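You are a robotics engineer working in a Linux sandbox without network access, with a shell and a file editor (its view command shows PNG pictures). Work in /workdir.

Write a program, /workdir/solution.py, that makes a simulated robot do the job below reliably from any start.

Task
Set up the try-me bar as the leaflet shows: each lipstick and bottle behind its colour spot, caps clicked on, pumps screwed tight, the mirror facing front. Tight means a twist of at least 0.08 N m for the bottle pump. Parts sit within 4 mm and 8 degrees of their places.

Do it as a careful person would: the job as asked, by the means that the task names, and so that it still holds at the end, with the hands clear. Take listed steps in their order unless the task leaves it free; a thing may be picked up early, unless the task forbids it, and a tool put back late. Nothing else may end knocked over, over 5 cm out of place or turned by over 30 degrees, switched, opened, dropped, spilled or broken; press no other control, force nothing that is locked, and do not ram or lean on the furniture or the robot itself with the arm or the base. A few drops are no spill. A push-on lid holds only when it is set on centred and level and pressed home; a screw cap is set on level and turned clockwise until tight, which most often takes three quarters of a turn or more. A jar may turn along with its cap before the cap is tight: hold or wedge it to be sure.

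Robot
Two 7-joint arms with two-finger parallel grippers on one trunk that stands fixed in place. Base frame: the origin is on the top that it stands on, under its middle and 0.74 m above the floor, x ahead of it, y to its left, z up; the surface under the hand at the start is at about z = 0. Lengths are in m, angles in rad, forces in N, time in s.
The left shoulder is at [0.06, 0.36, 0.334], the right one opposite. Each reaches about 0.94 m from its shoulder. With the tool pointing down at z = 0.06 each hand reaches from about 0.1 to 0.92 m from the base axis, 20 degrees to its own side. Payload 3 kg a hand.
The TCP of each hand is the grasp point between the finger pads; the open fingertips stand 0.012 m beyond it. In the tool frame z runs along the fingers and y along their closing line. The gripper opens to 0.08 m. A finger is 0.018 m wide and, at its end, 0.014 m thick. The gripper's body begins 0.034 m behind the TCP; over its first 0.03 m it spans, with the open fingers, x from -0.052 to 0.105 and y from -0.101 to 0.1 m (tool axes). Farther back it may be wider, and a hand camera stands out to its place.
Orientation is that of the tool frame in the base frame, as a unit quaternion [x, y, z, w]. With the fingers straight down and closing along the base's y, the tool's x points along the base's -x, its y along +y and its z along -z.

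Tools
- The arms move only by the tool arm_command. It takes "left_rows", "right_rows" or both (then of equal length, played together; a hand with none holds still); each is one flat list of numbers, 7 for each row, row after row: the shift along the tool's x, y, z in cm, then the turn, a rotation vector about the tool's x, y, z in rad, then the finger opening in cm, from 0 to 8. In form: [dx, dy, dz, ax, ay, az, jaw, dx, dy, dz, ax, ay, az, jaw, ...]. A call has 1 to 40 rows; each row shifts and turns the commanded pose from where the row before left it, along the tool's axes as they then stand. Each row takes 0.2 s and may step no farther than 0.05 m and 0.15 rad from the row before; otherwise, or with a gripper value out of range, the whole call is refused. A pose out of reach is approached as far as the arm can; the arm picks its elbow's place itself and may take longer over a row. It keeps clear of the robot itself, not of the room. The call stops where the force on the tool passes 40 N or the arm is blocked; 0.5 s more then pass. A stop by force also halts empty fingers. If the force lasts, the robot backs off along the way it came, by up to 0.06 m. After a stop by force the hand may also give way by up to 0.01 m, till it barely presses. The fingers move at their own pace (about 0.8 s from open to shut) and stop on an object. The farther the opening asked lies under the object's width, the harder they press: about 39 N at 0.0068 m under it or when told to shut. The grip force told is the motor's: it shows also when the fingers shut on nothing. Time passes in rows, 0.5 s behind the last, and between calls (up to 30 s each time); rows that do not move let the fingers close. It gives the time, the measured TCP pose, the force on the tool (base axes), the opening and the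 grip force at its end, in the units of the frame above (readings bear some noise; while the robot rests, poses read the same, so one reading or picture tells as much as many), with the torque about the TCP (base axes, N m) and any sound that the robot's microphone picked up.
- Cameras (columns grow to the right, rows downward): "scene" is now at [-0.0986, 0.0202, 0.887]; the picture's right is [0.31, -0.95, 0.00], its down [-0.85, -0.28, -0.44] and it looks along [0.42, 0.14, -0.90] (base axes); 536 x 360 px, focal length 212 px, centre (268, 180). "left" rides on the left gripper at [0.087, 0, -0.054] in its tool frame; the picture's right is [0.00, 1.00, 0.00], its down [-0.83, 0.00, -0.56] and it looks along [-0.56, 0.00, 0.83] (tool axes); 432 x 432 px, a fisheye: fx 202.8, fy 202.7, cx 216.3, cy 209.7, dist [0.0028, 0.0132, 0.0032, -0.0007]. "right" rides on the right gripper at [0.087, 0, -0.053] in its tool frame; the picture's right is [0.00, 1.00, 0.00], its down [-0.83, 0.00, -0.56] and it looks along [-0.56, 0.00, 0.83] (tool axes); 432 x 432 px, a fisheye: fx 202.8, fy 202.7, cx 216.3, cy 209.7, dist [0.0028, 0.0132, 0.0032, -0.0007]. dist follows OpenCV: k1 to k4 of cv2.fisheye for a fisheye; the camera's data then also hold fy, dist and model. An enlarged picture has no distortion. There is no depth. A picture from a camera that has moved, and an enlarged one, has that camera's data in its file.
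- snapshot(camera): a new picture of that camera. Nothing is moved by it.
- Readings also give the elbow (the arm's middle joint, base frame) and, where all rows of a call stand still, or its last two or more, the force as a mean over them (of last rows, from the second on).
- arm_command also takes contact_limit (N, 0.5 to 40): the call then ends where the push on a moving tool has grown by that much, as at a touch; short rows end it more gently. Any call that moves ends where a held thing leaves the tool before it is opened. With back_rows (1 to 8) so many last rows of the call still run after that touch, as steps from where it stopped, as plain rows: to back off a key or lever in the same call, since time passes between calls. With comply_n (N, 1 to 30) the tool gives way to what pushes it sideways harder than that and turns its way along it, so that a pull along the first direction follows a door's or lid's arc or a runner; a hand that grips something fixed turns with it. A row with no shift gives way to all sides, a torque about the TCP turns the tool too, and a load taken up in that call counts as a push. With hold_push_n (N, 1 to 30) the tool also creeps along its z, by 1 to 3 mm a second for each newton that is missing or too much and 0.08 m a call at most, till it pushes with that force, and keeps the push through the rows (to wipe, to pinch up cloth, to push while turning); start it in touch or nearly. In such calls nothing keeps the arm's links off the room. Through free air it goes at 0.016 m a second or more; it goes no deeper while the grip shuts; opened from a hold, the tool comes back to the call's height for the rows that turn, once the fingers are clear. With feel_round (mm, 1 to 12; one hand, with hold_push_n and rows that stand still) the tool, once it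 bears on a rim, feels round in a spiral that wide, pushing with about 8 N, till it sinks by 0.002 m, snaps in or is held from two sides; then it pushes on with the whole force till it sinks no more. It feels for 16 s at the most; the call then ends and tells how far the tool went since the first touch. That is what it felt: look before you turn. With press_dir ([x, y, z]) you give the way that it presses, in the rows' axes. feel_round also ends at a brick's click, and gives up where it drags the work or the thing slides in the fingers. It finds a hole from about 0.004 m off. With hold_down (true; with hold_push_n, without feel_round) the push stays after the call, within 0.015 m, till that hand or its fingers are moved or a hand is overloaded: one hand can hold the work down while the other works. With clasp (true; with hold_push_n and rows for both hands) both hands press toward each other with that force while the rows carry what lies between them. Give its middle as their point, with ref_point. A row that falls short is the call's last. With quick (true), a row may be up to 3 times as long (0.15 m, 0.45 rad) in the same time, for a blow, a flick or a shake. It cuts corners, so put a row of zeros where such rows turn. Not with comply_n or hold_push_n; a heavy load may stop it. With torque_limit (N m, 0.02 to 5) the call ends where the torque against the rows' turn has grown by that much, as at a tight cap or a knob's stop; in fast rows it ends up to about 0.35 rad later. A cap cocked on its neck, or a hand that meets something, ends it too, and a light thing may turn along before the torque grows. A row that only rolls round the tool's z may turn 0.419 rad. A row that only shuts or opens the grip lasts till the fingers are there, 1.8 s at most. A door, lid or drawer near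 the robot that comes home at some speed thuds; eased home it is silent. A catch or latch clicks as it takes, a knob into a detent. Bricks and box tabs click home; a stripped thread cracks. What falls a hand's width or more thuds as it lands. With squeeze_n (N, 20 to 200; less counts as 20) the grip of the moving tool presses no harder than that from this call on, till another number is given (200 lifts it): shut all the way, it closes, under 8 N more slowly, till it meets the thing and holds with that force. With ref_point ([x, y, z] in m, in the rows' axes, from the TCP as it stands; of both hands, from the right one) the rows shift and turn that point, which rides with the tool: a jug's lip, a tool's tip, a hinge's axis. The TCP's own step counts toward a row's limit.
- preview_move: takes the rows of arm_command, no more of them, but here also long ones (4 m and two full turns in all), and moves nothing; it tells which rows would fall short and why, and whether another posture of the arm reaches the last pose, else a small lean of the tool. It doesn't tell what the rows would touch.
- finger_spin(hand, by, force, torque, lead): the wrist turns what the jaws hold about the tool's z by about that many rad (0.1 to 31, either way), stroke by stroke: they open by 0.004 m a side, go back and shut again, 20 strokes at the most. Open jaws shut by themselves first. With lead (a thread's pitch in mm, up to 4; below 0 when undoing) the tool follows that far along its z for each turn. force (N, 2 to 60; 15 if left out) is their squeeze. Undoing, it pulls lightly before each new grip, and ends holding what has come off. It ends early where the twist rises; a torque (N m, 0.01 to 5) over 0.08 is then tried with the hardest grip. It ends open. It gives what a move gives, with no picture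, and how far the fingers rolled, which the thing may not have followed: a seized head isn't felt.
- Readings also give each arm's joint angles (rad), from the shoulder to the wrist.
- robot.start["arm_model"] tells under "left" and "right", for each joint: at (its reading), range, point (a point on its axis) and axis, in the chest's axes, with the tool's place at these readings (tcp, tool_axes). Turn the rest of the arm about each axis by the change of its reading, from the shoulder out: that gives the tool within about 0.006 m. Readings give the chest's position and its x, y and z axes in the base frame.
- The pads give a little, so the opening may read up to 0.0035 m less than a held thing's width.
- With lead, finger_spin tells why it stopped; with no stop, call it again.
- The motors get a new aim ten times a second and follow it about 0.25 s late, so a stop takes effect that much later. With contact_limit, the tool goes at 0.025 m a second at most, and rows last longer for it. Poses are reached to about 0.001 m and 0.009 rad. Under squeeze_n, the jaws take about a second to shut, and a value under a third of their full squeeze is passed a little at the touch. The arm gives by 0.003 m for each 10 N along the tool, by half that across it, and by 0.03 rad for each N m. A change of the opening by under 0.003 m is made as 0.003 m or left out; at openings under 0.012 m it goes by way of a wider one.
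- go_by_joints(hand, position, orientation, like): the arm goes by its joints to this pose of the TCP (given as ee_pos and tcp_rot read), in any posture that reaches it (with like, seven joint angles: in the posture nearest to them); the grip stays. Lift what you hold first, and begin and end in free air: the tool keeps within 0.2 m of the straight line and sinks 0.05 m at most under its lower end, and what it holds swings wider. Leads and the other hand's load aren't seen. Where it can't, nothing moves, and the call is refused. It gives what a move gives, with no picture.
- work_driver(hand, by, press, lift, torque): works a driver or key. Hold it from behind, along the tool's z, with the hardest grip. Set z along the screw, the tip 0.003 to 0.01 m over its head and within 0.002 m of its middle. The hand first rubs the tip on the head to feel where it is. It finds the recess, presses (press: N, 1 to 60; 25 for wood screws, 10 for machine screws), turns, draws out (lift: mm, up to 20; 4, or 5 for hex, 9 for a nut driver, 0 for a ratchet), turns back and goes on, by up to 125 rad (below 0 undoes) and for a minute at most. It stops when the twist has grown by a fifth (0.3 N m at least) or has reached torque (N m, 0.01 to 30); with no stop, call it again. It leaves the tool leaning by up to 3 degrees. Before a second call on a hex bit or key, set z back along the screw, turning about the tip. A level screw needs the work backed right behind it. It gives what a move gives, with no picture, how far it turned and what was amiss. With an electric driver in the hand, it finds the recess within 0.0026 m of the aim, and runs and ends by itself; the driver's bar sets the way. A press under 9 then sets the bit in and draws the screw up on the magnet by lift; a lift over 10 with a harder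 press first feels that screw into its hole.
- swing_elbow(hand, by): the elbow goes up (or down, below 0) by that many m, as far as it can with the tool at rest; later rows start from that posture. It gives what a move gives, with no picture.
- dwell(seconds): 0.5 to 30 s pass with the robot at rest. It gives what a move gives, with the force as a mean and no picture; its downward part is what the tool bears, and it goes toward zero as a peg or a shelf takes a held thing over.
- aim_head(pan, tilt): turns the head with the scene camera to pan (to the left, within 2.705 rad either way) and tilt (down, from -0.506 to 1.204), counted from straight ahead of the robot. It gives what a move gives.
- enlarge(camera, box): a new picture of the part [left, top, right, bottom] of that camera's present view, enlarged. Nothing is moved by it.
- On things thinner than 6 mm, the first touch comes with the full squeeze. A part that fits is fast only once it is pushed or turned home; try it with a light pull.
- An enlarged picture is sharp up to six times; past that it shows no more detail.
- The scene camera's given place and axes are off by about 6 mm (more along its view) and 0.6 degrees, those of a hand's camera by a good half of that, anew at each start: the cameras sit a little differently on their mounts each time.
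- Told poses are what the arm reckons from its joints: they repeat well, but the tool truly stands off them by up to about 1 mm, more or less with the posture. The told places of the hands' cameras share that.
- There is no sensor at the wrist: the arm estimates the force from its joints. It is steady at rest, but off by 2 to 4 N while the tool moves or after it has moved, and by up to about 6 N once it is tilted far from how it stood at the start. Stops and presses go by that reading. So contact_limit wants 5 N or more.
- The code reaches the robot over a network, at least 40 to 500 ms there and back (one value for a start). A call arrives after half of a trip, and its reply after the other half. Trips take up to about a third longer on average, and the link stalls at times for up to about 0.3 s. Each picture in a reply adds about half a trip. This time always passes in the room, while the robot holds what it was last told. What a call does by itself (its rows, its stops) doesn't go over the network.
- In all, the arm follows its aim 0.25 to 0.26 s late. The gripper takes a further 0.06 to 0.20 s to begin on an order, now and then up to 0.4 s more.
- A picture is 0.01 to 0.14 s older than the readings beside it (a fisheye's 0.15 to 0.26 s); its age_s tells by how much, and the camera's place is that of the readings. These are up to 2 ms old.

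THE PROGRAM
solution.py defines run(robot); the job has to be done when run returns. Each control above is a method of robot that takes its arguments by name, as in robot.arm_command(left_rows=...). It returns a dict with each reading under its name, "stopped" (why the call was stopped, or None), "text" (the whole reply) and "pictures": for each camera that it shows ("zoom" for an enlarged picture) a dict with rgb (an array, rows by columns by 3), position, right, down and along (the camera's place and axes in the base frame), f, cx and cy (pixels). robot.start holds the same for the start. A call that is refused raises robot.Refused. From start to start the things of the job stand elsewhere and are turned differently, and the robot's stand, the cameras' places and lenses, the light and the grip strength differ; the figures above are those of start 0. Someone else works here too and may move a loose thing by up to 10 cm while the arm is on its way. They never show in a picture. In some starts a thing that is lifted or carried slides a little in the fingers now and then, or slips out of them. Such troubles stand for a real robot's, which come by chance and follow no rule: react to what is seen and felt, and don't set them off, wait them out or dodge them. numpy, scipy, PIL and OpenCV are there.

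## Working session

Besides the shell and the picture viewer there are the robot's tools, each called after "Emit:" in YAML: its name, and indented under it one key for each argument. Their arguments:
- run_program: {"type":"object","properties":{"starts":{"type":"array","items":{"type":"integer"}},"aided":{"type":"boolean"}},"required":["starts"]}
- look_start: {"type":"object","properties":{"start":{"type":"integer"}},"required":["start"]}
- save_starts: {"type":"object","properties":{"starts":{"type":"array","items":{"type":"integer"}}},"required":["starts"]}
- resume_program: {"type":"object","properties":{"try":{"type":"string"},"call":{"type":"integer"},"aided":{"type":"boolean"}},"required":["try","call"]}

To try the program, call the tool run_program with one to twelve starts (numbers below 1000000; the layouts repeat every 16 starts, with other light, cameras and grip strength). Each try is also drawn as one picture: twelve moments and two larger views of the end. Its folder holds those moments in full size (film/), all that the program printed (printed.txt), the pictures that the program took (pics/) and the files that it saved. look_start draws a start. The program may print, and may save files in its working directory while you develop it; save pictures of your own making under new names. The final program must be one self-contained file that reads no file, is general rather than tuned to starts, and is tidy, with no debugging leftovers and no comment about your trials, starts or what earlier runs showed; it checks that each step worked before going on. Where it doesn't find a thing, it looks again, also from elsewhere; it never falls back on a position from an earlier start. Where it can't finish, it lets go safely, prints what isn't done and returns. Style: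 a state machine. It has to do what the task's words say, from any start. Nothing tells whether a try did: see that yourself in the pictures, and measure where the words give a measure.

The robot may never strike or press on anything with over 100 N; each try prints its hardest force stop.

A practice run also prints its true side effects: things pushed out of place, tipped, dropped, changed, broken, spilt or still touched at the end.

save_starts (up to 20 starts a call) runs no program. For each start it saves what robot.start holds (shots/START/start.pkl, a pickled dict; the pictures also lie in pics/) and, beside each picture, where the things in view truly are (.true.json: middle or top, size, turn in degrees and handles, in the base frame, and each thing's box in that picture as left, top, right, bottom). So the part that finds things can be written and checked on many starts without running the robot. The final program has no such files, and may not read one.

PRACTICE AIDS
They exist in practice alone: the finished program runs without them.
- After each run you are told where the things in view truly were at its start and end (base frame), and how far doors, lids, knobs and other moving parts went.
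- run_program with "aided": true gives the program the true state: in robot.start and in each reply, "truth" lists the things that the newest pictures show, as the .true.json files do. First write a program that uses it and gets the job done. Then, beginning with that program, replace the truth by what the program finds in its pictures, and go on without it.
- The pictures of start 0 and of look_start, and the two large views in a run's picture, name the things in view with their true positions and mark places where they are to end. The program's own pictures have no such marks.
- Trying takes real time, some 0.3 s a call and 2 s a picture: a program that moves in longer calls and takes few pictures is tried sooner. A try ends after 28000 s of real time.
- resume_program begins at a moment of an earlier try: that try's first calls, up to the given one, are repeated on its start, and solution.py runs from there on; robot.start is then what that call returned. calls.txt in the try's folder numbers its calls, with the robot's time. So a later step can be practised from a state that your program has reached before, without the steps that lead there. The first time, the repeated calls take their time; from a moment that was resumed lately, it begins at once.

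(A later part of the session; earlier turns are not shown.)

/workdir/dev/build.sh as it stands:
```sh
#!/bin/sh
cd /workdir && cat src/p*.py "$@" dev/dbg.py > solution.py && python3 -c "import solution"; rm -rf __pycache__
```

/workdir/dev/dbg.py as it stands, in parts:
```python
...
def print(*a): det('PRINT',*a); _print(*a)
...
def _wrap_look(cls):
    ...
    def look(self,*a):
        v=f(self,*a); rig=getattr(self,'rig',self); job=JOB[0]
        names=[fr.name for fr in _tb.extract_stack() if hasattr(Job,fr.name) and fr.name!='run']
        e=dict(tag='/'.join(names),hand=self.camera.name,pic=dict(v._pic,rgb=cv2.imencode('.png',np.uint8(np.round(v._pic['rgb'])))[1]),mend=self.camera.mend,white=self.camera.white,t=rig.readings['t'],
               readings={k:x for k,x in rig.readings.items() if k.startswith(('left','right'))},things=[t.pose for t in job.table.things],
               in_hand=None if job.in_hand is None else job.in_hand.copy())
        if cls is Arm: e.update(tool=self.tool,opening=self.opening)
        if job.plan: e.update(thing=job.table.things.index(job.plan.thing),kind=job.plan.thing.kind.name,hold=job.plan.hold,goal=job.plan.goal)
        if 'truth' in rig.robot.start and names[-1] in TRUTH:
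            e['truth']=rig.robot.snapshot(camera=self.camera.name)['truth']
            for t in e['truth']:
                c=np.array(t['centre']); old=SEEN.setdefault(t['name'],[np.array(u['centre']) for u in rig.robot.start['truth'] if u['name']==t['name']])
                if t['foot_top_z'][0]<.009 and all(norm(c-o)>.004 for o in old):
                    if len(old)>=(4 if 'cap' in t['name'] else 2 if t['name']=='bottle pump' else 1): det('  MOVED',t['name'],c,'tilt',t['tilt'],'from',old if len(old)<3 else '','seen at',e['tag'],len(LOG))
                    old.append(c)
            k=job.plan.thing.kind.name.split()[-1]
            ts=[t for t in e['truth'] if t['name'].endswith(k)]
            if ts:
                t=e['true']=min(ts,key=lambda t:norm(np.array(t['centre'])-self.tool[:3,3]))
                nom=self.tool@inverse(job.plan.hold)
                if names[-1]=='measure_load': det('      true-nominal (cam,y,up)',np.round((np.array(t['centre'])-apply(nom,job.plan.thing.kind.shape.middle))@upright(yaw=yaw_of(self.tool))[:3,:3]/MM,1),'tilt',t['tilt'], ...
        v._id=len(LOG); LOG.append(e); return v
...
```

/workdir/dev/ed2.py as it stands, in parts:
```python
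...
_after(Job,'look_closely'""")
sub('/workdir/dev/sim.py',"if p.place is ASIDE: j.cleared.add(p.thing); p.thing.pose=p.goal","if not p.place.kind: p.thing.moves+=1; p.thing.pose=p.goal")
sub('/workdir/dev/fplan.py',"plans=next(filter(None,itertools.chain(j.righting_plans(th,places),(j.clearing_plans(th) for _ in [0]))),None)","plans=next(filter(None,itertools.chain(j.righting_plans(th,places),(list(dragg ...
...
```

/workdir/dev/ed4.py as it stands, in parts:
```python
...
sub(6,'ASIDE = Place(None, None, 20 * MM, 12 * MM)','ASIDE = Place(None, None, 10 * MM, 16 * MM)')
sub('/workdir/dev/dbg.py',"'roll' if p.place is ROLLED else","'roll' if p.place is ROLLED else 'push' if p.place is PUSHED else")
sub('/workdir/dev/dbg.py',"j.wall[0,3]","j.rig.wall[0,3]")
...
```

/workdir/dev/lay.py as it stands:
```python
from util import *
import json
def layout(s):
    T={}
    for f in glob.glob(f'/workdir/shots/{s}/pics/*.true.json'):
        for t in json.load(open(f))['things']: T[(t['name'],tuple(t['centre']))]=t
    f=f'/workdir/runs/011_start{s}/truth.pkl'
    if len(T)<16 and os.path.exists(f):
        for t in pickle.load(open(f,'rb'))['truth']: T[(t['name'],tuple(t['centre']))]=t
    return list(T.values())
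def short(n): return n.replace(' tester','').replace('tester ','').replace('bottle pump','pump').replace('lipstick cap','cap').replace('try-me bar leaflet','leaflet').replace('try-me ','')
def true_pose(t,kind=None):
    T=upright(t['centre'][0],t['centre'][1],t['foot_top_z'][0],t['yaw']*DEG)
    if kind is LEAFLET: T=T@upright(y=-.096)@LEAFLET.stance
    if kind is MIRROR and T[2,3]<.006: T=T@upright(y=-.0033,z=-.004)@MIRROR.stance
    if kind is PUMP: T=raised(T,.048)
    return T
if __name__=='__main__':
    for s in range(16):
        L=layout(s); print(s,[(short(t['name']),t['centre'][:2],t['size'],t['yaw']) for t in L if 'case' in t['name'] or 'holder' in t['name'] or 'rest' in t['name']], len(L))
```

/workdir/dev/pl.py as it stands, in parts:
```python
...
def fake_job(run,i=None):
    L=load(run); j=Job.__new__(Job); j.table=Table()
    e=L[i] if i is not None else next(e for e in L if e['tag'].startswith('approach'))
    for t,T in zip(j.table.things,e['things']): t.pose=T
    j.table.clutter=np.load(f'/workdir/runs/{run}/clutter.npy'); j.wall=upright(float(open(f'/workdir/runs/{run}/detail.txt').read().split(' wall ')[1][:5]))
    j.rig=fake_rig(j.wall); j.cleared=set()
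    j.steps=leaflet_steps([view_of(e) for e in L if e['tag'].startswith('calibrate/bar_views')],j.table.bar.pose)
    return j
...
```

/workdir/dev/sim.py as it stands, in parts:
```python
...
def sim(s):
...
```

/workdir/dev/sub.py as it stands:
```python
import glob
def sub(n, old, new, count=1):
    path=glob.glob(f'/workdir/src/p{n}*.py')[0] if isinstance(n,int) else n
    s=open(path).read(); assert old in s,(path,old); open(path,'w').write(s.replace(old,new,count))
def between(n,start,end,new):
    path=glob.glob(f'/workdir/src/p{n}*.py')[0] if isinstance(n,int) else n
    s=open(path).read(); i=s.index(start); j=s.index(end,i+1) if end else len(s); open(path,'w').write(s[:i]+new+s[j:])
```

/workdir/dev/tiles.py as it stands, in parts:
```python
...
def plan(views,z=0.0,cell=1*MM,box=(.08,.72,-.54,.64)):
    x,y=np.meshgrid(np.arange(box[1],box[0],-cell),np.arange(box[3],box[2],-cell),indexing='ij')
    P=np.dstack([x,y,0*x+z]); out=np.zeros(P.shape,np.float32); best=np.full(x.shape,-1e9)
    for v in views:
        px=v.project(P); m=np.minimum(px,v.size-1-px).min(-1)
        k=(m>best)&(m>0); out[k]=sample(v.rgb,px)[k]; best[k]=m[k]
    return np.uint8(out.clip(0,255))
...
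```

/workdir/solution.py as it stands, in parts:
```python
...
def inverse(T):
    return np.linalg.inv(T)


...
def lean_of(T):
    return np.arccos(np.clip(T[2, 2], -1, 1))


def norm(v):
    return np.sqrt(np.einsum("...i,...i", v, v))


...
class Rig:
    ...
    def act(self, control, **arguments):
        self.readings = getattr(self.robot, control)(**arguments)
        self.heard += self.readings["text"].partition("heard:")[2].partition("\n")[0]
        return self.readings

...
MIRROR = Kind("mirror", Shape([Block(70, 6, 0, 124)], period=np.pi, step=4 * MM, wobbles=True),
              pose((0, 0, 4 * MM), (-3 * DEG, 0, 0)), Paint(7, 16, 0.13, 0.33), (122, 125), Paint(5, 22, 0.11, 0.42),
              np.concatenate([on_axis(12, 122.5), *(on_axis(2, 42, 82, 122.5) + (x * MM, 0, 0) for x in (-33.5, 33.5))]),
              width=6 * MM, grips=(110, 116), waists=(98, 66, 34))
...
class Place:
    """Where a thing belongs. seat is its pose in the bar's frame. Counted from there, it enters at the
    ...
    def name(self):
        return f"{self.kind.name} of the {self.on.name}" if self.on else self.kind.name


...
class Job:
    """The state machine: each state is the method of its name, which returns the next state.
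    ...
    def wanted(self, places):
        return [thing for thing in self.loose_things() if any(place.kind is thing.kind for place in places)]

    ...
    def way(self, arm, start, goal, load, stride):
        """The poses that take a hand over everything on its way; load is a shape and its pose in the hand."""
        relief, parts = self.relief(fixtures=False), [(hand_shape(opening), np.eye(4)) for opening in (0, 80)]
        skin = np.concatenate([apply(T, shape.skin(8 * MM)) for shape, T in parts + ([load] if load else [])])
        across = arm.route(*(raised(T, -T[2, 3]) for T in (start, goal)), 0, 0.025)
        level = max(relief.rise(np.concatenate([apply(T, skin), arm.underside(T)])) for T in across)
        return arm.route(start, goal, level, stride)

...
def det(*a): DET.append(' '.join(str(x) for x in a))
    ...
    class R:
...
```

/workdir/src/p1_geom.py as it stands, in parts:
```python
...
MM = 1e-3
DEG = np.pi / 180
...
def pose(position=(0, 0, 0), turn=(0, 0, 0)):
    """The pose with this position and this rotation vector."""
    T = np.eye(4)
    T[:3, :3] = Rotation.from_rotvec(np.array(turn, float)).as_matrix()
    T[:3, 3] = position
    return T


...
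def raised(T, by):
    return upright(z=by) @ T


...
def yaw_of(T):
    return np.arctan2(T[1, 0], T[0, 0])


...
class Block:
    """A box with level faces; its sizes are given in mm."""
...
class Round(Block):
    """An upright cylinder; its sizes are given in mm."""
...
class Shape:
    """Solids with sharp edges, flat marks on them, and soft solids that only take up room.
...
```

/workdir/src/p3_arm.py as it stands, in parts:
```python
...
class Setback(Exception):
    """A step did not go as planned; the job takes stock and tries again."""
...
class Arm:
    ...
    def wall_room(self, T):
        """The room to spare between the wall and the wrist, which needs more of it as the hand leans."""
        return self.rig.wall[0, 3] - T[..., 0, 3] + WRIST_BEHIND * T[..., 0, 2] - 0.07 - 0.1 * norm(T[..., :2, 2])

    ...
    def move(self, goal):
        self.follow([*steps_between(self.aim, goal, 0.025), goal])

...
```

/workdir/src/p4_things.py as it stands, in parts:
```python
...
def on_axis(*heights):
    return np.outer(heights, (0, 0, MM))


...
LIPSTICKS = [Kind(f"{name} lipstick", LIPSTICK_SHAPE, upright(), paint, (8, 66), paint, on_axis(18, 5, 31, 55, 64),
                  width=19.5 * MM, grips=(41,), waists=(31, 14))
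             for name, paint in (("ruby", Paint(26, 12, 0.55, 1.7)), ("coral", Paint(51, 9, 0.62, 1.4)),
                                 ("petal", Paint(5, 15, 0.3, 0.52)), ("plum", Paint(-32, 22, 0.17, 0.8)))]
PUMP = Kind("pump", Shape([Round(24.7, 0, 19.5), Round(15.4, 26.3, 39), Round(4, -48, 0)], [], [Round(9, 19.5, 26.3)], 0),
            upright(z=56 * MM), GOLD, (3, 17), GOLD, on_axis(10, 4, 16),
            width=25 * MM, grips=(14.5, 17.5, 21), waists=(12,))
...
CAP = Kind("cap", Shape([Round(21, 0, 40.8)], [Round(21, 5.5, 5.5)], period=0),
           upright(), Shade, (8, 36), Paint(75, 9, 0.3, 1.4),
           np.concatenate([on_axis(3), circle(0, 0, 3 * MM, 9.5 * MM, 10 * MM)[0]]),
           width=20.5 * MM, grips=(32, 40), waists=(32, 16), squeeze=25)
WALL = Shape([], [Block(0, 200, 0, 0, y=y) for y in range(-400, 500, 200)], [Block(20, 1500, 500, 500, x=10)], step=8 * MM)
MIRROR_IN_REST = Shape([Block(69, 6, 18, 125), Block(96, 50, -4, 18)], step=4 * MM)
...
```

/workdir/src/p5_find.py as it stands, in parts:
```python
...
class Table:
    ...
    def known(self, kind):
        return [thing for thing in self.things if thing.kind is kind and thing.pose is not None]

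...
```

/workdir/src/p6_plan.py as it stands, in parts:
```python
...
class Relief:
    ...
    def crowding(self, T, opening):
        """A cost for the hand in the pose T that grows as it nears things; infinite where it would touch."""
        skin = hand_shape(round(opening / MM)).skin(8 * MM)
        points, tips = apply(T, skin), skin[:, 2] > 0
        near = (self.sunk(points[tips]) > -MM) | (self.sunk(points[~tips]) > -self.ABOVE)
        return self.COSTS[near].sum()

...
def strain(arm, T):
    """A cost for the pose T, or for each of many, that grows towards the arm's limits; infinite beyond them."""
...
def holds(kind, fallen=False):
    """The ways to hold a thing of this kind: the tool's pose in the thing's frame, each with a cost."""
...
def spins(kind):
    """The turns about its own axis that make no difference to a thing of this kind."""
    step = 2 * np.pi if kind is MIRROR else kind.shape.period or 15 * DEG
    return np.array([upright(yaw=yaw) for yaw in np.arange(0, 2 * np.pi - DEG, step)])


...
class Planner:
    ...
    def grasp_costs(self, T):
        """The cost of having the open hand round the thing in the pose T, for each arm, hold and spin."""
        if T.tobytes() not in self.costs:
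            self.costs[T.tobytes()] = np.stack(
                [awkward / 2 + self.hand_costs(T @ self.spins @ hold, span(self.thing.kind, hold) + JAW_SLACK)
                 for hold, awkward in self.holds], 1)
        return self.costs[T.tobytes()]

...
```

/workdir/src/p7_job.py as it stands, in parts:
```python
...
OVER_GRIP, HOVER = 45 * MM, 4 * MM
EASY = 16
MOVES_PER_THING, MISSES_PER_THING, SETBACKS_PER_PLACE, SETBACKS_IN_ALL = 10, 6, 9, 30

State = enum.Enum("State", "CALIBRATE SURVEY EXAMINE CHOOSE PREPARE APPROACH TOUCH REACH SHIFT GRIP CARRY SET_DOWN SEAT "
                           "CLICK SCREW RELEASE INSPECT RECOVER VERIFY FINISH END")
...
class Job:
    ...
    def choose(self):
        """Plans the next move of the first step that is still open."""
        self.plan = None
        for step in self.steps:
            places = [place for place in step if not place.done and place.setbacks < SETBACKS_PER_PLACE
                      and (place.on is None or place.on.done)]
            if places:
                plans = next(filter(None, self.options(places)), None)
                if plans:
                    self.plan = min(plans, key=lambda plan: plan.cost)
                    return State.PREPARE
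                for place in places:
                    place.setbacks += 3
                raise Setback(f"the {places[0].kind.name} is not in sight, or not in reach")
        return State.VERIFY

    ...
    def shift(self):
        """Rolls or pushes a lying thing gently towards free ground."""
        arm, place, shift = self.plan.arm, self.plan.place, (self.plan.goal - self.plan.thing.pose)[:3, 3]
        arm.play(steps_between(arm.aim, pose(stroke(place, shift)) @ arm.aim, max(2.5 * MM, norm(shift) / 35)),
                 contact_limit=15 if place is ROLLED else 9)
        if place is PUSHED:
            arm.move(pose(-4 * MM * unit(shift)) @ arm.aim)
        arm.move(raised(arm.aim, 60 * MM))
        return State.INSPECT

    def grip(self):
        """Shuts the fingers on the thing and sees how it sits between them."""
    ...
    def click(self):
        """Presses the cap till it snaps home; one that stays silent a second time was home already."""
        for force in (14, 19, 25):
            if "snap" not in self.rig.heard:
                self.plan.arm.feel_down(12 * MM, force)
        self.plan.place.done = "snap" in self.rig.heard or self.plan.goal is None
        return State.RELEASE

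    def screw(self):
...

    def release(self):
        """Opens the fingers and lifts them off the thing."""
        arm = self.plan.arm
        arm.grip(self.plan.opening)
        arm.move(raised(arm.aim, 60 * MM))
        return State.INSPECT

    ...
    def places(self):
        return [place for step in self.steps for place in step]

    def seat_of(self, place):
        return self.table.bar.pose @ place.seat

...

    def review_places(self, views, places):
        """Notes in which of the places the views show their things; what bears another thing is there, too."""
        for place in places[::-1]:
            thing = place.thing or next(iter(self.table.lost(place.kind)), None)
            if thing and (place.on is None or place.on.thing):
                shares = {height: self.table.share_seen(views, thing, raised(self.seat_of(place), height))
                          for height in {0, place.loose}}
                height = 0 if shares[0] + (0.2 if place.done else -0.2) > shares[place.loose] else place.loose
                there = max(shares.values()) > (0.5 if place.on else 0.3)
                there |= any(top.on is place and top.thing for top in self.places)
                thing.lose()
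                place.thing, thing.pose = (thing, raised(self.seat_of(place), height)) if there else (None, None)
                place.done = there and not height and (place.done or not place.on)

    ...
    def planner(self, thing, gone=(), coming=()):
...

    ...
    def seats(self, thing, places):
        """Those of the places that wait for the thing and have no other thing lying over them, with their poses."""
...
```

```bash
cd /workdir/dev; cat > ed10.py <<'EOF'
from sub import *
sub(4,'''WALL = Shape(''','''CAPPED_SHAPE = Shape([Block(19.1, 19.1, 0, 35.8), Round(21, 36, 76.8)], [Round(21, 41.5, 41.5)], period=np.pi / 2)
CAPPED = {kind: replace(kind, name=f"capped {kind.name}", shape=CAPPED_SHAPE, painted=(8, 33), badged=on_axis(18, 5, 31),
                        width=CAP.width, grips=(68, 76), waists=(31, 56, 14), squeeze=CAP.squeeze)
          for kind in LIPSTICKS}
WALL = Shape(''')
sub(7,'''        self.plan.place.done = "snap" in self.rig.heard or self.plan.goal is None
        return State.RELEASE
''','''        if "snap" in self.rig.heard or self.plan.goal is None:
            self.join(self.plan.thing, self.plan.place)
        return State.RELEASE
''')
between(7,'''    def release(self):''','''        arm.move(raised(arm.aim, 60 * MM))''','''    def release(self):
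        """Opens the fingers as wide as there is room, so that the thing clings to neither, and lifts them off it."""
        arm, relief = self.plan.arm, self.relief(self.plan.thing)
        openings = (self.plan.opening + more * MM for more in (14, 10, 6, 0))
        arm.grip(min(openings, key=lambda opening: max(relief.crowding(arm.aim, opening), 6)))
''')
sub(7,'''there = max(shares.values()) > (0.5 if place.on else 0.3)''','''there = max(shares.values()) > (STILL_SEATED if place.thing else NEWLY_SEATED)''')
sub(7,'''EASY = 16
''','''STILL_SEATED, NEWLY_SEATED = 0.41, 0.52
EASY = 16
''')
sub(7,'''    def review_places(self''','''    def join(self, cap, place):
        """Counts the cap, which is home in this place, as a part of its lipstick from now on."""
        self.table.things.remove(cap)
        self.steps[-1].remove(place)
        place.on.kind = place.on.thing.kind = CAPPED[place.on.kind]
        self.plan, self.in_hand = replace(self.plan, thing=place.on.thing, place=place.on), None

    def review_places(self''')
sub('/workdir/dev/dbg.py','''things=[t.pose for t in job.table.things],''','''things=[t.pose for t in job.table.things],kinds=[t.kind.name for t in job.table.things],''')
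EOF
python3 ed10.py; cat sim.py; cat drop2.py; time python3 sim.py "[0,14]"
```

```text
from pl import *
import lay,util
def truth_job(s):
    L=lay.layout(s); j=Job.__new__(Job); tb=j.table=Table()
    for th in tb.things:
        for t in L:
            if lay.short(t['name'])==th.kind.name: th.pose=lay.true_pose(t,th.kind); L.remove(t); break
    p=tb.known(PUMP)
    if len(p)==2: [t for t in tb.things if t.kind is HOLDER][0].pose=upright(*(p[0].pose+p[1].pose)[:2,3]/2,0,np.arctan2(*(p[0].pose-p[1].pose)[1::-1,3]))
    for m in tb.known(MIRROR): [t for t in tb.things if t.kind is REST][0].pose=upright(*m.pose[:2,3],0,yaw_of(m.pose))
    tb.clutter=np.concatenate([np.zeros((0,3))]+[apply(lay.true_pose(t),Block(t['size'][0]/MM+10,t['size'][1]/MM+10,0,t['size'][2]/MM+10).skin(.004)) for t in L if 'case' in t['name']])
    j.wall=upright(.685); j.rig=fake_rig(j.wall); j.cleared=set()
    so=util.spot_order; util.spot_order=lambda v,b,k,s:[k[i] for i in np.random.permutation(len(k))]; j.steps=leaflet_steps(None,tb.bar.pose); util.spot_order=so
    return j
def sim(s):
    runs=sorted(r for r in glob.glob(f'/workdir/runs/0*_start{s}/clutter.npy') if r.split('/')[-2][:3]=='021')
    j=fake_job(runs[-1].split('/')[-2]) if runs else truth_job(s); o=f'{s}{"" if runs else "T"}:'; t0=time.time()
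    for a in j.rig.arms: a.doubts=[]
    while True:
        try:
            if j.choose() is State.VERIFY: break
        except Setback as x:
            if x.args[0][4:12] not in o[-12:]: o+=' NO '+x.args[0][4:12]
            continue
        p=j.plan; tilt=np.degrees(np.arcsin(p.hold[2,0]))
        o+=f" {p.thing.kind.name[:3] if p.goal is not None else 's'}{'*' if p.place is ASIDE else ''}{p.arm.side[0].upper()}{p.cost:.0f}"+(f't{tilt:.0f}' if abs(tilt)>1 else '')+(f'h{p.hold[2,3]/MM:.0f}' if abs(p.hold[2,3]/MM-p.thing.kind.grips[0])>1 else '')
        if not p.place.kind: p.thing.moves+=1; p.thing.pose=p.goal
        else: p.place.thing=p.thing; p.place.done=p.goal is None or p.place.kind is not PUMP; p.thing.pose=raised(j.seat_of(p.place),0 if p.place.done else .006)
    return o+f' {time.time()-t0:.0f}s'
if __name__=='__main__':
    from multiprocessing import Pool
    cv2.setNumThreads(1)
    if len(sys.argv)>2: print({k.name:[(round(h[2,3]/MM),round(np.degrees(np.arcsin(h[2,0])))) for h,c in holds(k)] for k in (BOTTLES[0],LIPSTICKS[0],PUMP,POT,MIRROR,CAP)})
    with Pool(2) as p: print('\n'.join(p.map(sim,eval(sys.argv[1]),1)))

# ---- dev harness: drop things on purpose
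import random as _random
TRUTH=('inspect','measure_load')
_carry=Job.carry
CHANCE={'bottle':.3,'pump':.25,'pot':.3,'mirror':.4,'lipstick':.3,'cap':.4}
def _truth(j):
    out=[]
    for cam in ('scene','left','right') if 'truth' in j.rig.robot.start else ():
        for t in j.rig.robot.snapshot(camera=cam)['truth']:
            if not any(t['name']==u['name'] and norm(np.array(t['centre'])-u['centre'])<.004 for u in out): out.append(t)
    return out
def _lying(j): return ' '.join(f"{t['name'].split()[0][:3]}.{t['name'].split()[-1][:3]}{np.round(np.array(t['centre'])/MM,1)}/{t['tilt']}" for t in _truth(j) if t['tilt']>7 and t['name'].split()[-1] in('bottle','pump','pot','mirror','lipstick','cap'))
def _drop(j):
    p=j.plan; arm=p.arm; R=j.__dict__.setdefault('rnd',_random.Random(int(j.table.bar.pose[0,3]*1e8)))
    kind=p.thing.kind; n=j.__dict__.setdefault('carried',[]); w=kind.name.split()[-1]
    first=p.thing not in n; n.append(p.thing)
    if not first or p.thing.moves or lean_of(p.thing.trace)>.2 or R.random()>CHANCE[w] or j.__dict__.get('drops',0)>=4 or j.rig.readings['t']>2800: return _carry(j)
    j.drops=j.__dict__.get('drops',0)+1
    path=j.way(arm,arm.aim,raised(p.goal,p.place.entry+20*MM)@inverse(j.in_hand),(kind.shape,j.in_hand),0.035)
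    k=min(R.choice([1,1,2,2,3,4,5,6,8,10]),len(path)-1); path=path[:k+2]
    rows=arm.rows(path); r=list(rows.values())[0]
    for i in range(k,len(path)): r[7*i+6]=min(p.width*100+.6,8)
    j.rig.act('arm_command',**rows); arm.aim=arm.tool; j.rig.act('dwell',seconds=3)
    print('DROP',kind.name,'row',k,_lying(j))
    raise Setback('lost')
Job.carry=_drop
_choose=Job.choose
def choose(j):
    if any(t.fallen for t in j.wanted(j.places)): det('  TRUE',_lying(j))
    return _choose(j) if j.rig.readings['t']<3600 else State.FINISH
Job.choose=choose
def _screw(j): j.plan.place.setbacks=99; j.plan.arm.move(raised(j.plan.arm.aim,.06)); return State.CHOOSE
Job.screw=_screw
0: pecR11t36 swa*R18t-12 bufR13t-12h60 pumL9 sL6 pumL9 NO pump is  swaR1 mirL3 petL3 pluR8 rubL12t-12 corR17t-12 capL7 capL7 capR7 capL8 40s
14: pecR8t12 bufR14t12h60 pumL9 sL6 pumL17t24h18 sL6 swaL5t12 mirL3 rubL7t-12 petR11 corR11t-12 NO plum lip capR8 capR8 capL9 26s
real	0m41.091s
user	1m7.098s
sys	0m0.230s
```

```bash
cd /workdir/dev; cat > s2.py <<'EOF'
from sim import *
def upto(s):
    runs=sorted(r for r in glob.glob(f'/workdir/runs/0*_start{s}/clutter.npy') if r.split('/')[-2][:3]=='021')
    j=fake_job(runs[-1].split('/')[-2])
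    while True:
        try: j.choose()
        except Setback as x: return j
        p=j.plan
        if not p.place.kind: p.thing.moves+=1; p.thing.pose=p.goal
        else: p.place.thing=p.thing; p.place.done=p.goal is None or p.place.kind is not PUMP; p.thing.pose=raised(j.seat_of(p.place),0 if p.place.done else .006)
j=upto(int(sys.argv[1])); print('wall',j.rig.wall[0,3],'clutter',len(j.table.clutter))
for t in j.table.things: print(t.kind.name,np.round(t.pose[:3,3]/MM),round(yaw_of(t.pose)/DEG),end='; ')
print()
if sys.argv[1]=='0':
    pl=next(p for p in j.steps[1] if not p.done); th=pl.thing; rel=j.relief(th); hold=holds(PUMP)[0][0]
    for arm in j.rig.arms:
        print(arm.side,[(round(yaw_of(th.pose@s)/DEG),round(float(strain(arm,th.pose@s@hold)),1),rel.crowding(th.pose@s@hold,.035),round(arm.wall_room(th.pose@s@hold),2)) for s in spins(PUMP)])
else:
    th=j.table.known(LIPSTICKS[3])[0]; P=j.planner(th); rel=P.relief
    g=P.grasp_costs(th.pose); print('take',g.min(-1)); S=j.seats(th,j.places)[0][1]; print(np.round(S[:3,3]/MM)); print('give',P.grasp_costs(S).min(-1))
rel=j.relief(); im=np.uint8((rel.layers[...,0]/.15).clip(0,1)*255)[::-1,::-1]; cv2.imwrite(f'/workdir/v/r{sys.argv[1]}.png',cv2.applyColorMap(im,cv2.COLORMAP_JET))
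EOF
python3 s2.py 0 & python3 s2.py 14 > /tmp/o14; wait; cat /tmp/o14; python3 -c "
import cv2,numpy as np
cv2.imwrite('/workdir/v/a.png',np.hstack([cv2.imread(f'/workdir/v/r{k}.png') for k in (0,14)]))"
```

```text
wall 0.736 clutter 9771
bar [368.  37.   0.] -95; leaflet [492. 127.   4.] -90; pecan bottle [412.  79.  10.] -95; buff bottle [418. 145.  10.] -95; ruby lipstick [452. 270.   0.] 66; coral lipstick [333. 217.   0.] 70; petal lipstick [385. 259.   0.] 56; plum lipstick [252. 235.   0.] 78; pump holder [ 204. -180.   -0.] 128; pump [412.  79.  78.] -95; pump [418. 145.  72.] -95; mirror [411. 470.   4.] -95; mirror rest [411. 469.   0.] -95; swab pot [ 380. -235.    0.] 40; cap [249. -29.   0.] 0; cap [214.  55.   0.] 0; cap [186. -31.   0.] 0; cap [247. 111.   0.] 0; 
left [(-95, 0.1, np.float64(inf), np.float64(0.25)), (-80, 0.1, np.float64(inf), np.float64(0.25)), (-65, 0.1, np.float64(inf), np.float64(0.25)), (-50, 0.1, np.float64(6.0), np.float64(0.25)), (-35, 0.1, np.float64(6.0), np.float64(0.25)), (-20, 0.1, np.float64(6.0), np.float64(0.25)), (-5, 0.1, np.float64(6.0), np.float64(0.25)), (10, 0.1, np.float64(6.0), np.float64(0.25)), (25, 0.1, np.float64(24.0), np.float64(0.25)), (40, 0.2, np.float64(inf), np.float64(0.25)), (55, 0.6, np.float64(inf), np.float64(0.25)), (70, inf, np.float64(inf), np.float64(0.25)), (85, inf, np.float64(inf), np.float64(0.25)), (100, inf, np.float64(inf), np.float64(0.25)), (115, inf, np.float64(inf), np.float64(0.25)), (130, 1.0, np.float64(6.0), np.float64(0.25)), (145, 0.4, np.float64(6.0), np.float64(0.25)), (160, 0.1, np.float64(6.0), np.float64(0.25)), (175, 0.1, np.float64(6.0), np.float64(0.25)), (-170, 0.1, np.float64(6.0), np.float64(0.25)), (-155, 0.1, np.float64(24.0), np.float64(0.25)), (-140, 0.1, np.float64(inf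), np.float64(0.25)), (-125, 0.1, np.float64(inf), np.float64(0.25)), (-110, 0.1, np.float64(inf), np.float64(0.25))]
right [(-95, inf, np.float64(inf), np.float64(0.25)), (-80, inf, np.float64(inf), np.float64(0.25)), (-65, inf, np.float64(inf), np.float64(0.25)), (-50, 1.0, np.float64(6.0), np.float64(0.25)), (-35, 0.4, np.float64(6.0), np.float64(0.25)), (-20, 0.3, np.float64(6.0), np.float64(0.25)), (-5, 0.3, np.float64(6.0), np.float64(0.25)), (10, 0.3, np.float64(6.0), np.float64(0.25)), (25, 0.3, np.float64(24.0), np.float64(0.25)), (40, 0.3, np.float64(inf), np.float64(0.25)), (55, 0.3, np.float64(inf), np.float64(0.25)), (70, 0.3, np.float64(inf), np.float64(0.25)), (85, 0.3, np.float64(inf), np.float64(0.25)), (100, 0.3, np.float64(inf), np.float64(0.25)), (115, 0.3, np.float64(inf), np.float64(0.25)), (130, 0.3, np.float64(6.0), np.float64(0.25)), (145, 0.3, np.float64(6.0), np.float64(0.25)), (160, 0.3, np.float64(6.0), np.float64(0.25)), (175, 0.3, np.float64(6.0), np.float64(0.25)), (-170, 0.3, np.float64(6.0), np.float64(0.25)), (-155, 0.3, np.float64(24.0), np.float64(0.25)), (-140, 0.3, np.float64(inf), np.float64(0.25)), (-125, 0.6, np.float64(inf), np.float64(0.25)), (-110, inf, np.float64(inf), np.float64(0.25))]
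wall 0.738 clutter 9352
bar [368.  17.   0.] -92; leaflet [516. 121.   4.] -94; pecan bottle [409.  62.  10.] -92; buff bottle [411. 128.  10.] -92; ruby lipstick [343. 117.  16.] -92; coral lipstick [341.  51.  16.] -92; petal lipstick [339. -15.  16.] -92; plum lipstick [380. 261.   0.] 75; pump holder [ 313. -208.    0.] 72; pump [409.  62.  72.] -92; pump [411. 128.  72.] -92; mirror [419. -20.  10.] -92; mirror rest [423. 444.   0.] -94; swab pot [405. -96.  12.] -92; cap [249.  34.   0.] 0; cap [162.  82.   0.] 0; cap [246.  85.   0.] 0; cap [193. -63.   0.] 0; 
take [[0.47 1.23 1.78 1.94 2.74 3.48]
 [1.48 2.48 3.13 3.3  7.49  inf]]
[337. -81.  16.]
give [[inf inf inf inf inf inf]
 [inf inf inf inf inf inf]]
```

View /workdir/v/a.png

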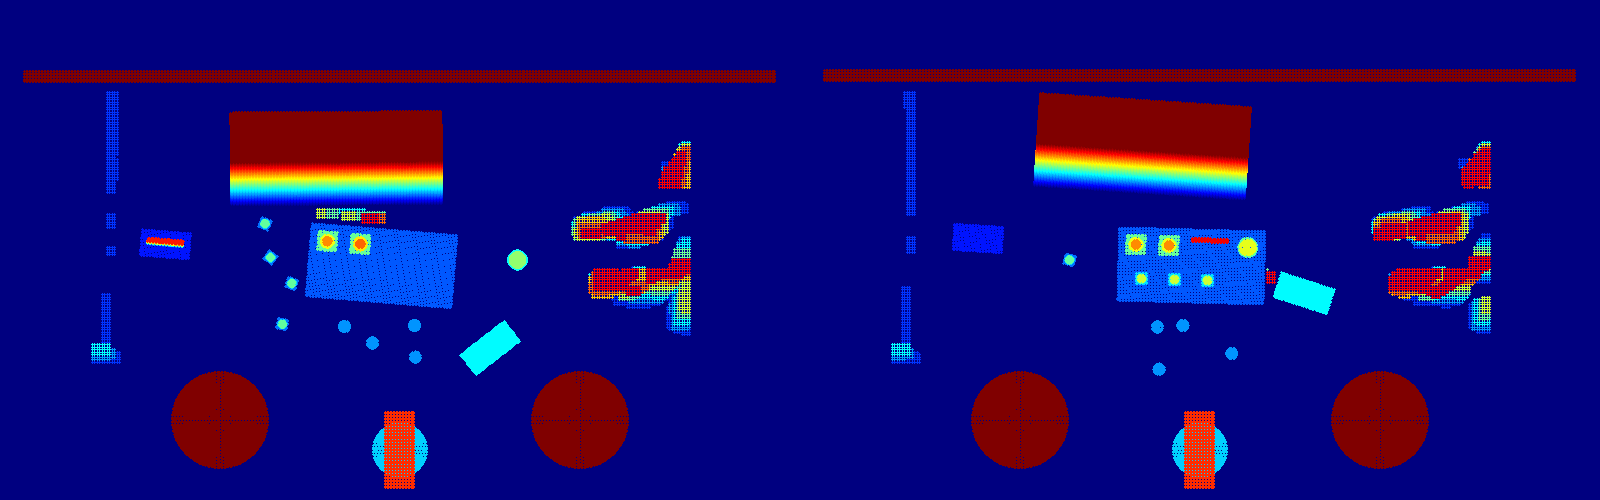

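```bash
cd /workdir/dev; cat > ed11.py <<'EOF'
from sub import *
sub(7,'''                    place.setbacks += 3
                raise Setback(f"the {places[0]''','''                    place.setbacks += 3
                self.table.cluttered = None
                raise Setback(f"the {places[0]''')
sub('/workdir/dev/sim.py',"""runs=sorted(r for r in glob.glob(f'/workdir/runs/0*_start{s}/clutter.npy') if r.split('/')[-2][:3]=='021')""","""runs=sorted(r for r in glob.glob(f'/workdir/runs/0*/clutter.npy') if r.split('/')[-2][:3]>='022' and int(r.split('/')[-2].split('start')[1])%16==s and '== t' in open(r.replace('clutter.npy','detail.txt')).read())""")
EOF
python3 ed11.py; time python3 sim.py "range(16)"
```

```text
0: pecL1 swa*R14t-12 bufR10 pumL9 sL6 pumL9 sL6 swaR0 mirL3 petL2 pluR8 rubL12t-12 corR14t-12 capL7 capL7 capR7 capL8 33s
1: pecR4 buf*R17t36 bufL3 pumL9 sL6 pumL9 sL6 swaR0 mirL6t-12 petL8 rubL15 corR15t12 pluR9 capL8 capL7 capL8 capR9 23s
2: pecR0 swa*R15 bufR16t24h60 pumL9 sL6 pumL9 sL6 swaR0 mirL3 petL1 pluR9 rubL10t12 corR11t-12 capR8 capL8 capL7 capR9 32s
3: pecR1 bufR20t24 pumL8 sL6 pumL9 sL6 swaR0 mirL3 pluR5 corR10t-12 petR14 rubR12t-12 capR7 capL8 capR8 capR10 29s
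4: pecR3 bufL11t-12 pumL9 sL6 pumL9 sL6 swaR0 mirL3 petR3 rubL7t-12 corR12t-12 pluR10 capL7 capR8 capL8 capR10 20s
5: pecL9t12h60 bufL13t-12h60 pumL9 sL6 pumL10 sL6 swaR0 mirL3 pluR6t-12 corR10t-12 rubL20 petL36t-12 capR8 capR9 capR9 capR11 21s
6: pecR2 bufL9 pumR8 sL6 pumL9 sL6 swaR0 mirL3 petL5t-12 rubL5t-12 corR11t-12 pluR10 capL7 capR8 capR8 capR9 24s
7: pecR1 bufR12t12 pumL10 sL6 pumL14t12h18 sL6 swaR6t-12 mirL4 pluR3 rubL4t-12 corL12t12 cap*L18 petL19 capL6 capR7 capL8 capR9t12 38s
8: pecR6 swa*R16 bufL17h64 pumL9 sL6 pumL9 sL6 swaR0 mirL10t36 pluR3 rubL4t-12 petL9 corL11t-12 capL6 capR7 capR8 capL9 29s
9: plu*L11 rub*L11 bufR15t24h60 NO pecan bo pumL9 sL6 swaR7 NO mirror i pluL10t24 rubL11t24 petL17t24 corL23t24 capR8 capL8 capR9 capR28t36h40 38s
10: pecR1 bufR16t24h60 pumR8 sL6 pumL9 sL6 swaR3 mirL3 petR5t-12 pluR12 rubR12t-12 corL10t-12 capL7 capR7 capR8 capL11t12 34s
11: pecR1 bufL4 pumL9 sL6 pumL12 sL6 swaR0 mirL13t24 petL2 pluR8 rubL10t12 corR11t-12 capL8 capR8 capR10t12 capL10 20s
12: pecR0 bufR3 pumL9 sL6 pumL9 sL6 swaR1 mirL3 pluR4 corR8t-12 petL12 rubL18 capL7 capL7 capR8 capR10t12 30s
13: pecL1 bufL14t12h60 pumL8 sL6 pumL9 sL6 swaR0 mirL12t12 petL1 rubR11t-12 pluR12 corR12t-12 capR8 capR9 capR10 capR12 37s
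14: pecR3 bufR14t12h60 pumR8 sL6 pumL9 sL6 swaR4t-12 mirL3 pluL7t-12 rubL7t-12 petR11 corR11t-12 capL7 capL7 capR8 capR8 29s
15: bufR2 pecR11h60 pumL9 sL6 pumL9 sL6 swaR0 mirR6 pluR4 rubL5t-12 petL10 corR15t-12 capL11 capR8 capL23t36h40 capL28t36h40 40s
real	4m18.073s
user	7m48.192s
sys	0m1.640s
```

```bash
cd /workdir/dev; ls -d ../runs/0*_start{9,25,41,105}; for r in ../runs/02*_start{9,25}; do echo $r; grep "^survey\|PRINT" $r/detail.txt | cut -c1-330 | head -5; done; cat > s3.py <<'EOF'
from sim import *
ims=[]
for run in sys.argv[1:]:
    j=fake_job(run); rel=j.relief(); im=np.uint8((rel.layers[...,0]/.15).clip(0,1)*255)[::-1,::-1]; ims.append(cv2.applyColorMap(im,cv2.COLORMAP_JET))
cv2.imwrite('/workdir/v/a.png',np.hstack(ims))
EOF
python3 s3.py $(cd ../runs; ls -d 02*_start{9,25} | tail -2)
```

```text
../runs/011_start9
../runs/018_start9
../runs/021_start9
../runs/022_start25
../runs/024_start41
../runs/025_start105
../runs/021_start9
survey t=154.7 wall 0.687 bar[348 -21] lea[499 -45] pec[ 355 -251] buf[ 441 -337] rub[462 181] cor[186 166] pet[299 235] plu[363 214] pum[ 281 -297] pum[ 279 -329] pum[ 283 -265] mir[370 388] mir[371 388] swa[ 449 -241] cap[107 -36] cap[194  32] cap[166 -15] cap[171 -93]
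PRINT The try-me bar is set up.
../runs/022_start25
survey t=162.8 wall 0.685 bar[348 -21] lea[499 -45] pec[ 355 -250] buf[ 441 -337] rub[463 182] cor[187 167] pet[300 235] plu[364 215] pum[ 281 -297] pum[ 280 -329] pum[ 283 -265] mir[369 388] mir[371 388] swa[ 449 -240] cap[108 -35] cap[194  32] cap[167 -15] cap[171 -93]
PRINT DROP pecan bottle row 11 of 13 [('pecan', [0.402, 0.008, 0.047], 0)]
survey t=390.2 wall 0.685 bar[348 -21] lea[499 -44] pec[402   6] buf[ 441 -337] rub[539 308] cor[187 167] pet[300 235] plu[364 215] pum[ 281 -297] pum[ 280 -329] pum[ 283 -265] mir[369 388] mir[371 388] swa[ 449 -240] cap[108 -35] cap[194  32] cap[167 -15] cap[171 -93]
PRINT DROP pump row 10 of 12 [('bottl', [0.39, -0.04, 0.076], 180)]
survey t=602.3 wall 0.685 bar[348 -21] lea[499 -45] pec[402   6] buf[426  68] rub[539 308] cor[187 167] pet[300 235] plu[364 215] pum[ 281 -297] pum[ 280 -329] pum LOST mir[369 388] mir[371 388] swa[ 449 -240] cap[108 -35] cap[194  32] cap[167 -15] cap[171 -93]
```

View /workdir/v/a.png

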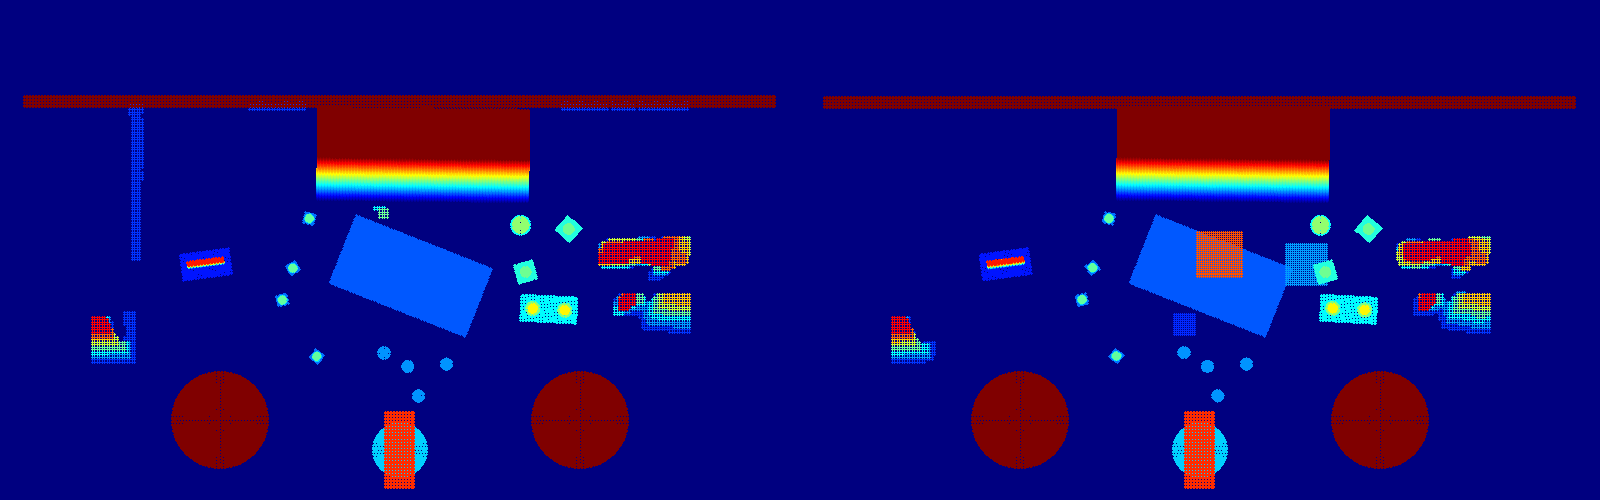

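```bash
cd /workdir; python3 - <<'EOF'
import glob,re
n=0
for f in sorted(glob.glob('runs/0*/detail.txt')):
    L=open(f).read().split('\n'); n+=any('cap->' in l for l in L)
    for i,l in enumerate(L):
        if 'left the tool' in l or ('lost what it held' in l and not any('left the tool' in x for x in L[i-3:i])):
            p=[x for x in L[:i] if x.startswith('==')]
            if 'DROP' in ''.join(L[i:i+4]): continue
            print(f.split('/')[1],p[-1][:70] if p else '', '|', l[:150])
print(n)
EOF
```

```text
018_start5 == t=1351.6 cap->cap of the plum lipstick right cost 6.2 h32 tilt0 at  |     t=1424.6 r {} p=[177.2  65.7 135.7] F=[-0.5, -2.3, 1.2] o=0.0/24.5 stopped in row 21 (right hand): the held thing left the tool; the commanded pos
018_start5 == t=1351.6 cap->cap of the plum lipstick right cost 6.2 h32 tilt0 at  | PRINT carry: the right arm did not get there (stopped in row 21 (right hand): the held thing left the tool; the commanded pose is now the measured one
021_start5 == t=757.8 swab pot->swab pot right cost 0.2 h51 tilt-0 w36 at [ 405.  |     t=799.5 r {} p=[ 379.9 -103.2  115.1] F=[1.1, -3.1, -0.1] o=9.4/0.0 stopped in row 5 (right hand): the held thing left the tool; the commanded pos
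021_start5 == t=1126.1 mirror->mirror left cost 2.2 h110 tilt-0 w6 at [462. 357.] |     t=1161.9 l {} p=[467.4 359.8 239.3] F=[2.1, -1.5, 0.8] o=0.0/25.5 stopped in row 5 (left hand): the held thing left the tool; the commanded pose i
021_start6 == t=220.6 buff bottle->buff bottle left cost 8.8 h54 tilt-0 w36 at [  |     t=262.3 l {} p=[ 436.9 -178.6  157.1] F=[0.1, 1.2, 1.0] o=0.0/33.2 stopped in row 5 (left hand): the held thing left the tool; the commanded pose 
021_start6 == t=1118.9 coral lipstick->coral lipstick right cost 11.4 h41 tilt-12 |     t=1161.5 r {} p=[316.1 241.4 148.1] F=[1.7, 1.6, -1.3] o=0.0/29.8 stopped in row 11 (right hand): the held thing left the tool; the commanded pose
021_start7 == t=883.0 plum lipstick->plum lipstick right cost 3.5 h41 tilt-0 w20  |     t=923.9 r {} p=[253.1 162.9 120. ] F=[-0.5, -0.5, -0.4] o=0.0/32.5 stopped in row 8 (right hand): the held thing left the tool; the commanded pose
022_start18 == t=183.2 pecan bottle->pecan bottle right cost 0.4 h54 tilt-0 w36 at |     t=248.8 r {} p=[ 386.3 -158.4  119. ] F=[1.1, 1.0, -0.4] o=10.4/0.0 stopped in row 4 (right hand): the held thing left the tool; the commanded pos
024_start32 == t=2155.7 mirror->mirror left cost 2.9 h110 tilt-0 w6 at [411. 470.] |     t=2194.9 l {} p=[417.5 471.  226.2] F=[1.0, -0.6, -1.5] o=0.0/28.7 stopped in row 4 (left hand): the held thing left the tool; the commanded pose 
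024_start33 == t=560.5 mirror->mirror left cost 5.8 h110 tilt-12 w6 at [311. 499.] |     t=603.5 l {} p=[316.4 496.5 247.1] F=[-0.5, 0.6, 1.7] o=0.0/21.4 stopped in row 5 (left hand): the held thing left the tool; the commanded pose is
024_start35 == t=1883.4 cap->cap of the plum lipstick right cost 7.3 h32 tilt-0 w2 |     t=1933.8 r {} p=[202.4  -6.1 138.3] F=[-0.4, 3.5, 1.5] o=3.1/0.0 stopped in row 4 (right hand): the held thing left the tool; the commanded pose i
024_start36 == t=154.4 pecan bottle->pecan bottle right cost 3.3 h54 tilt-0 w36 at |     t=200.3 r {} p=[ 436.6 -189.6  118.5] F=[-0.1, -0.1, 2.0] o=0.0/27.0 stopped in row 4 (right hand): the held thing left the tool; the commanded po
024_start36 == t=1239.2 swab pot->swab pot right cost 0.2 h51 tilt-0 w36 at [ 456. |     t=1280.7 r {} p=[ 346.4 -128.5  105.9] F=[-1.3, 0.7, 1.5] o=11.5/0.1 stopped in row 11 (right hand): the held thing left the tool; the commanded p
024_start36 == t=3260.8 cap->cap of the petal lipstick right cost 8.1 h32 tilt-0 w |     t=3306.7 r {} p=[200.6 140.6 139.4] F=[-3.7, 2.1, 0.3] o=9.2/0.1 stopped in row 4 (right hand): the held thing left the tool; the commanded pose i
025_start104 == t=157.4 pecan bottle->pecan bottle right cost 6.4 h54 tilt-0 w36 at |     t=192.0 r {} p=[ 407.8 -191.1  134.8] F=[-2.9, -2.0, 0.8] o=7.5/0.0 stopped in row 5 (right hand): the held thing left the tool; the commanded pos
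025_start109 == t=817.5 mirror->mirror left cost 12.2 h110 tilt12 w70 at [281. 478. |     t=868.0 l {} p=[286.2 478.9 229.5] F=[-2.6, -0.6, 0.0] o=7.0/0.1 stopped in row 4 (left hand): the held thing left the tool; the commanded pose is
025_start110 == t=852.8 mirror->mirror left cost 2.9 h110 tilt-0 w6 at [422. 444.]  |     t=902.5 l {} p=[428.4 443.  229.8] F=[0.7, -0.2, -0.1] o=0.0/31.5 stopped in row 4 (left hand): the held thing left the tool; the commanded pose i
47
```

```bash
cd /workdir/dev; cat > drop3.py <<'EOF'

# ---- dev harness: drop the mirror on purpose, again and again
import random as _random
TRUTH=('inspect','measure_load')
_carry=Job.carry
def _truth(j):
    out=[]
    for cam in ('scene','left') if 'truth' in j.rig.robot.start else ():
        for t in j.rig.robot.snapshot(camera=cam)['truth']:
            if not any(t['name']==u['name'] and norm(np.array(t['centre'])-u['centre'])<.004 for u in out): out.append(t)
    return out
def _lying(j): return ' '.join(f"{t['name'].split()[0][:3]}.{t['name'].split()[-1][:3]}{np.round(np.array(t['centre'])/MM,1)}/{t['tilt']}" for t in _truth(j) if t['tilt']>7 and t['name'].split()[-1] in('bottle','pump','pot','mirror','lipstick','cap'))
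def _drop(j):
    p=j.plan; arm=p.arm; R=j.__dict__.setdefault('rnd',_random.Random(int(j.table.bar.pose[0,3]*1e8))); kind=p.thing.kind
    if kind is not MIRROR or p.place not in j.places or lean_of(p.thing.trace)>.2 or j.__dict__.get('drops',0)>=4 or j.rig.readings['t']>1700: return _carry(j)
    j.drops=j.__dict__.get('drops',0)+1; p.thing.moves=0; p.place.setbacks=0; p.thing.misses=0
    path=j.way(arm,arm.aim,raised(p.goal,p.place.entry+20*MM)@inverse(j.in_hand),(kind.shape,j.in_hand),0.035)
    k=min(R.choice([1,1,1,2,2,2,3,3,5,7]),len(path)-1); path=path[:k+2]
    rows=arm.rows(path); r=list(rows.values())[0]
    for i in range(k,len(path)): r[7*i+6]=min(p.width*100+.6,8)
    j.rig.act('arm_command',**rows); arm.aim=arm.tool; j.rig.act('dwell',seconds=3)
    print('DROP',kind.name,'row',k,_lying(j))
    raise Setback('lost')
Job.carry=_drop
_choose=Job.choose
def choose(j):
    for p in j.places:
        if p.kind is not MIRROR: p.setbacks=99
    if any(t.fallen for t in j.wanted(j.places)): det('  TRUE',_lying(j))
    return _choose(j) if j.rig.readings['t']<2400 else State.FINISH
Job.choose=choose
Place.name=property(lambda p:p.kind.name[:3])
EOF
cd ..; dev/build.sh dev/drop3.py; python3 -c "import ast;ast.parse(open('solution.py').read())"
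```

```text
(no output)
```

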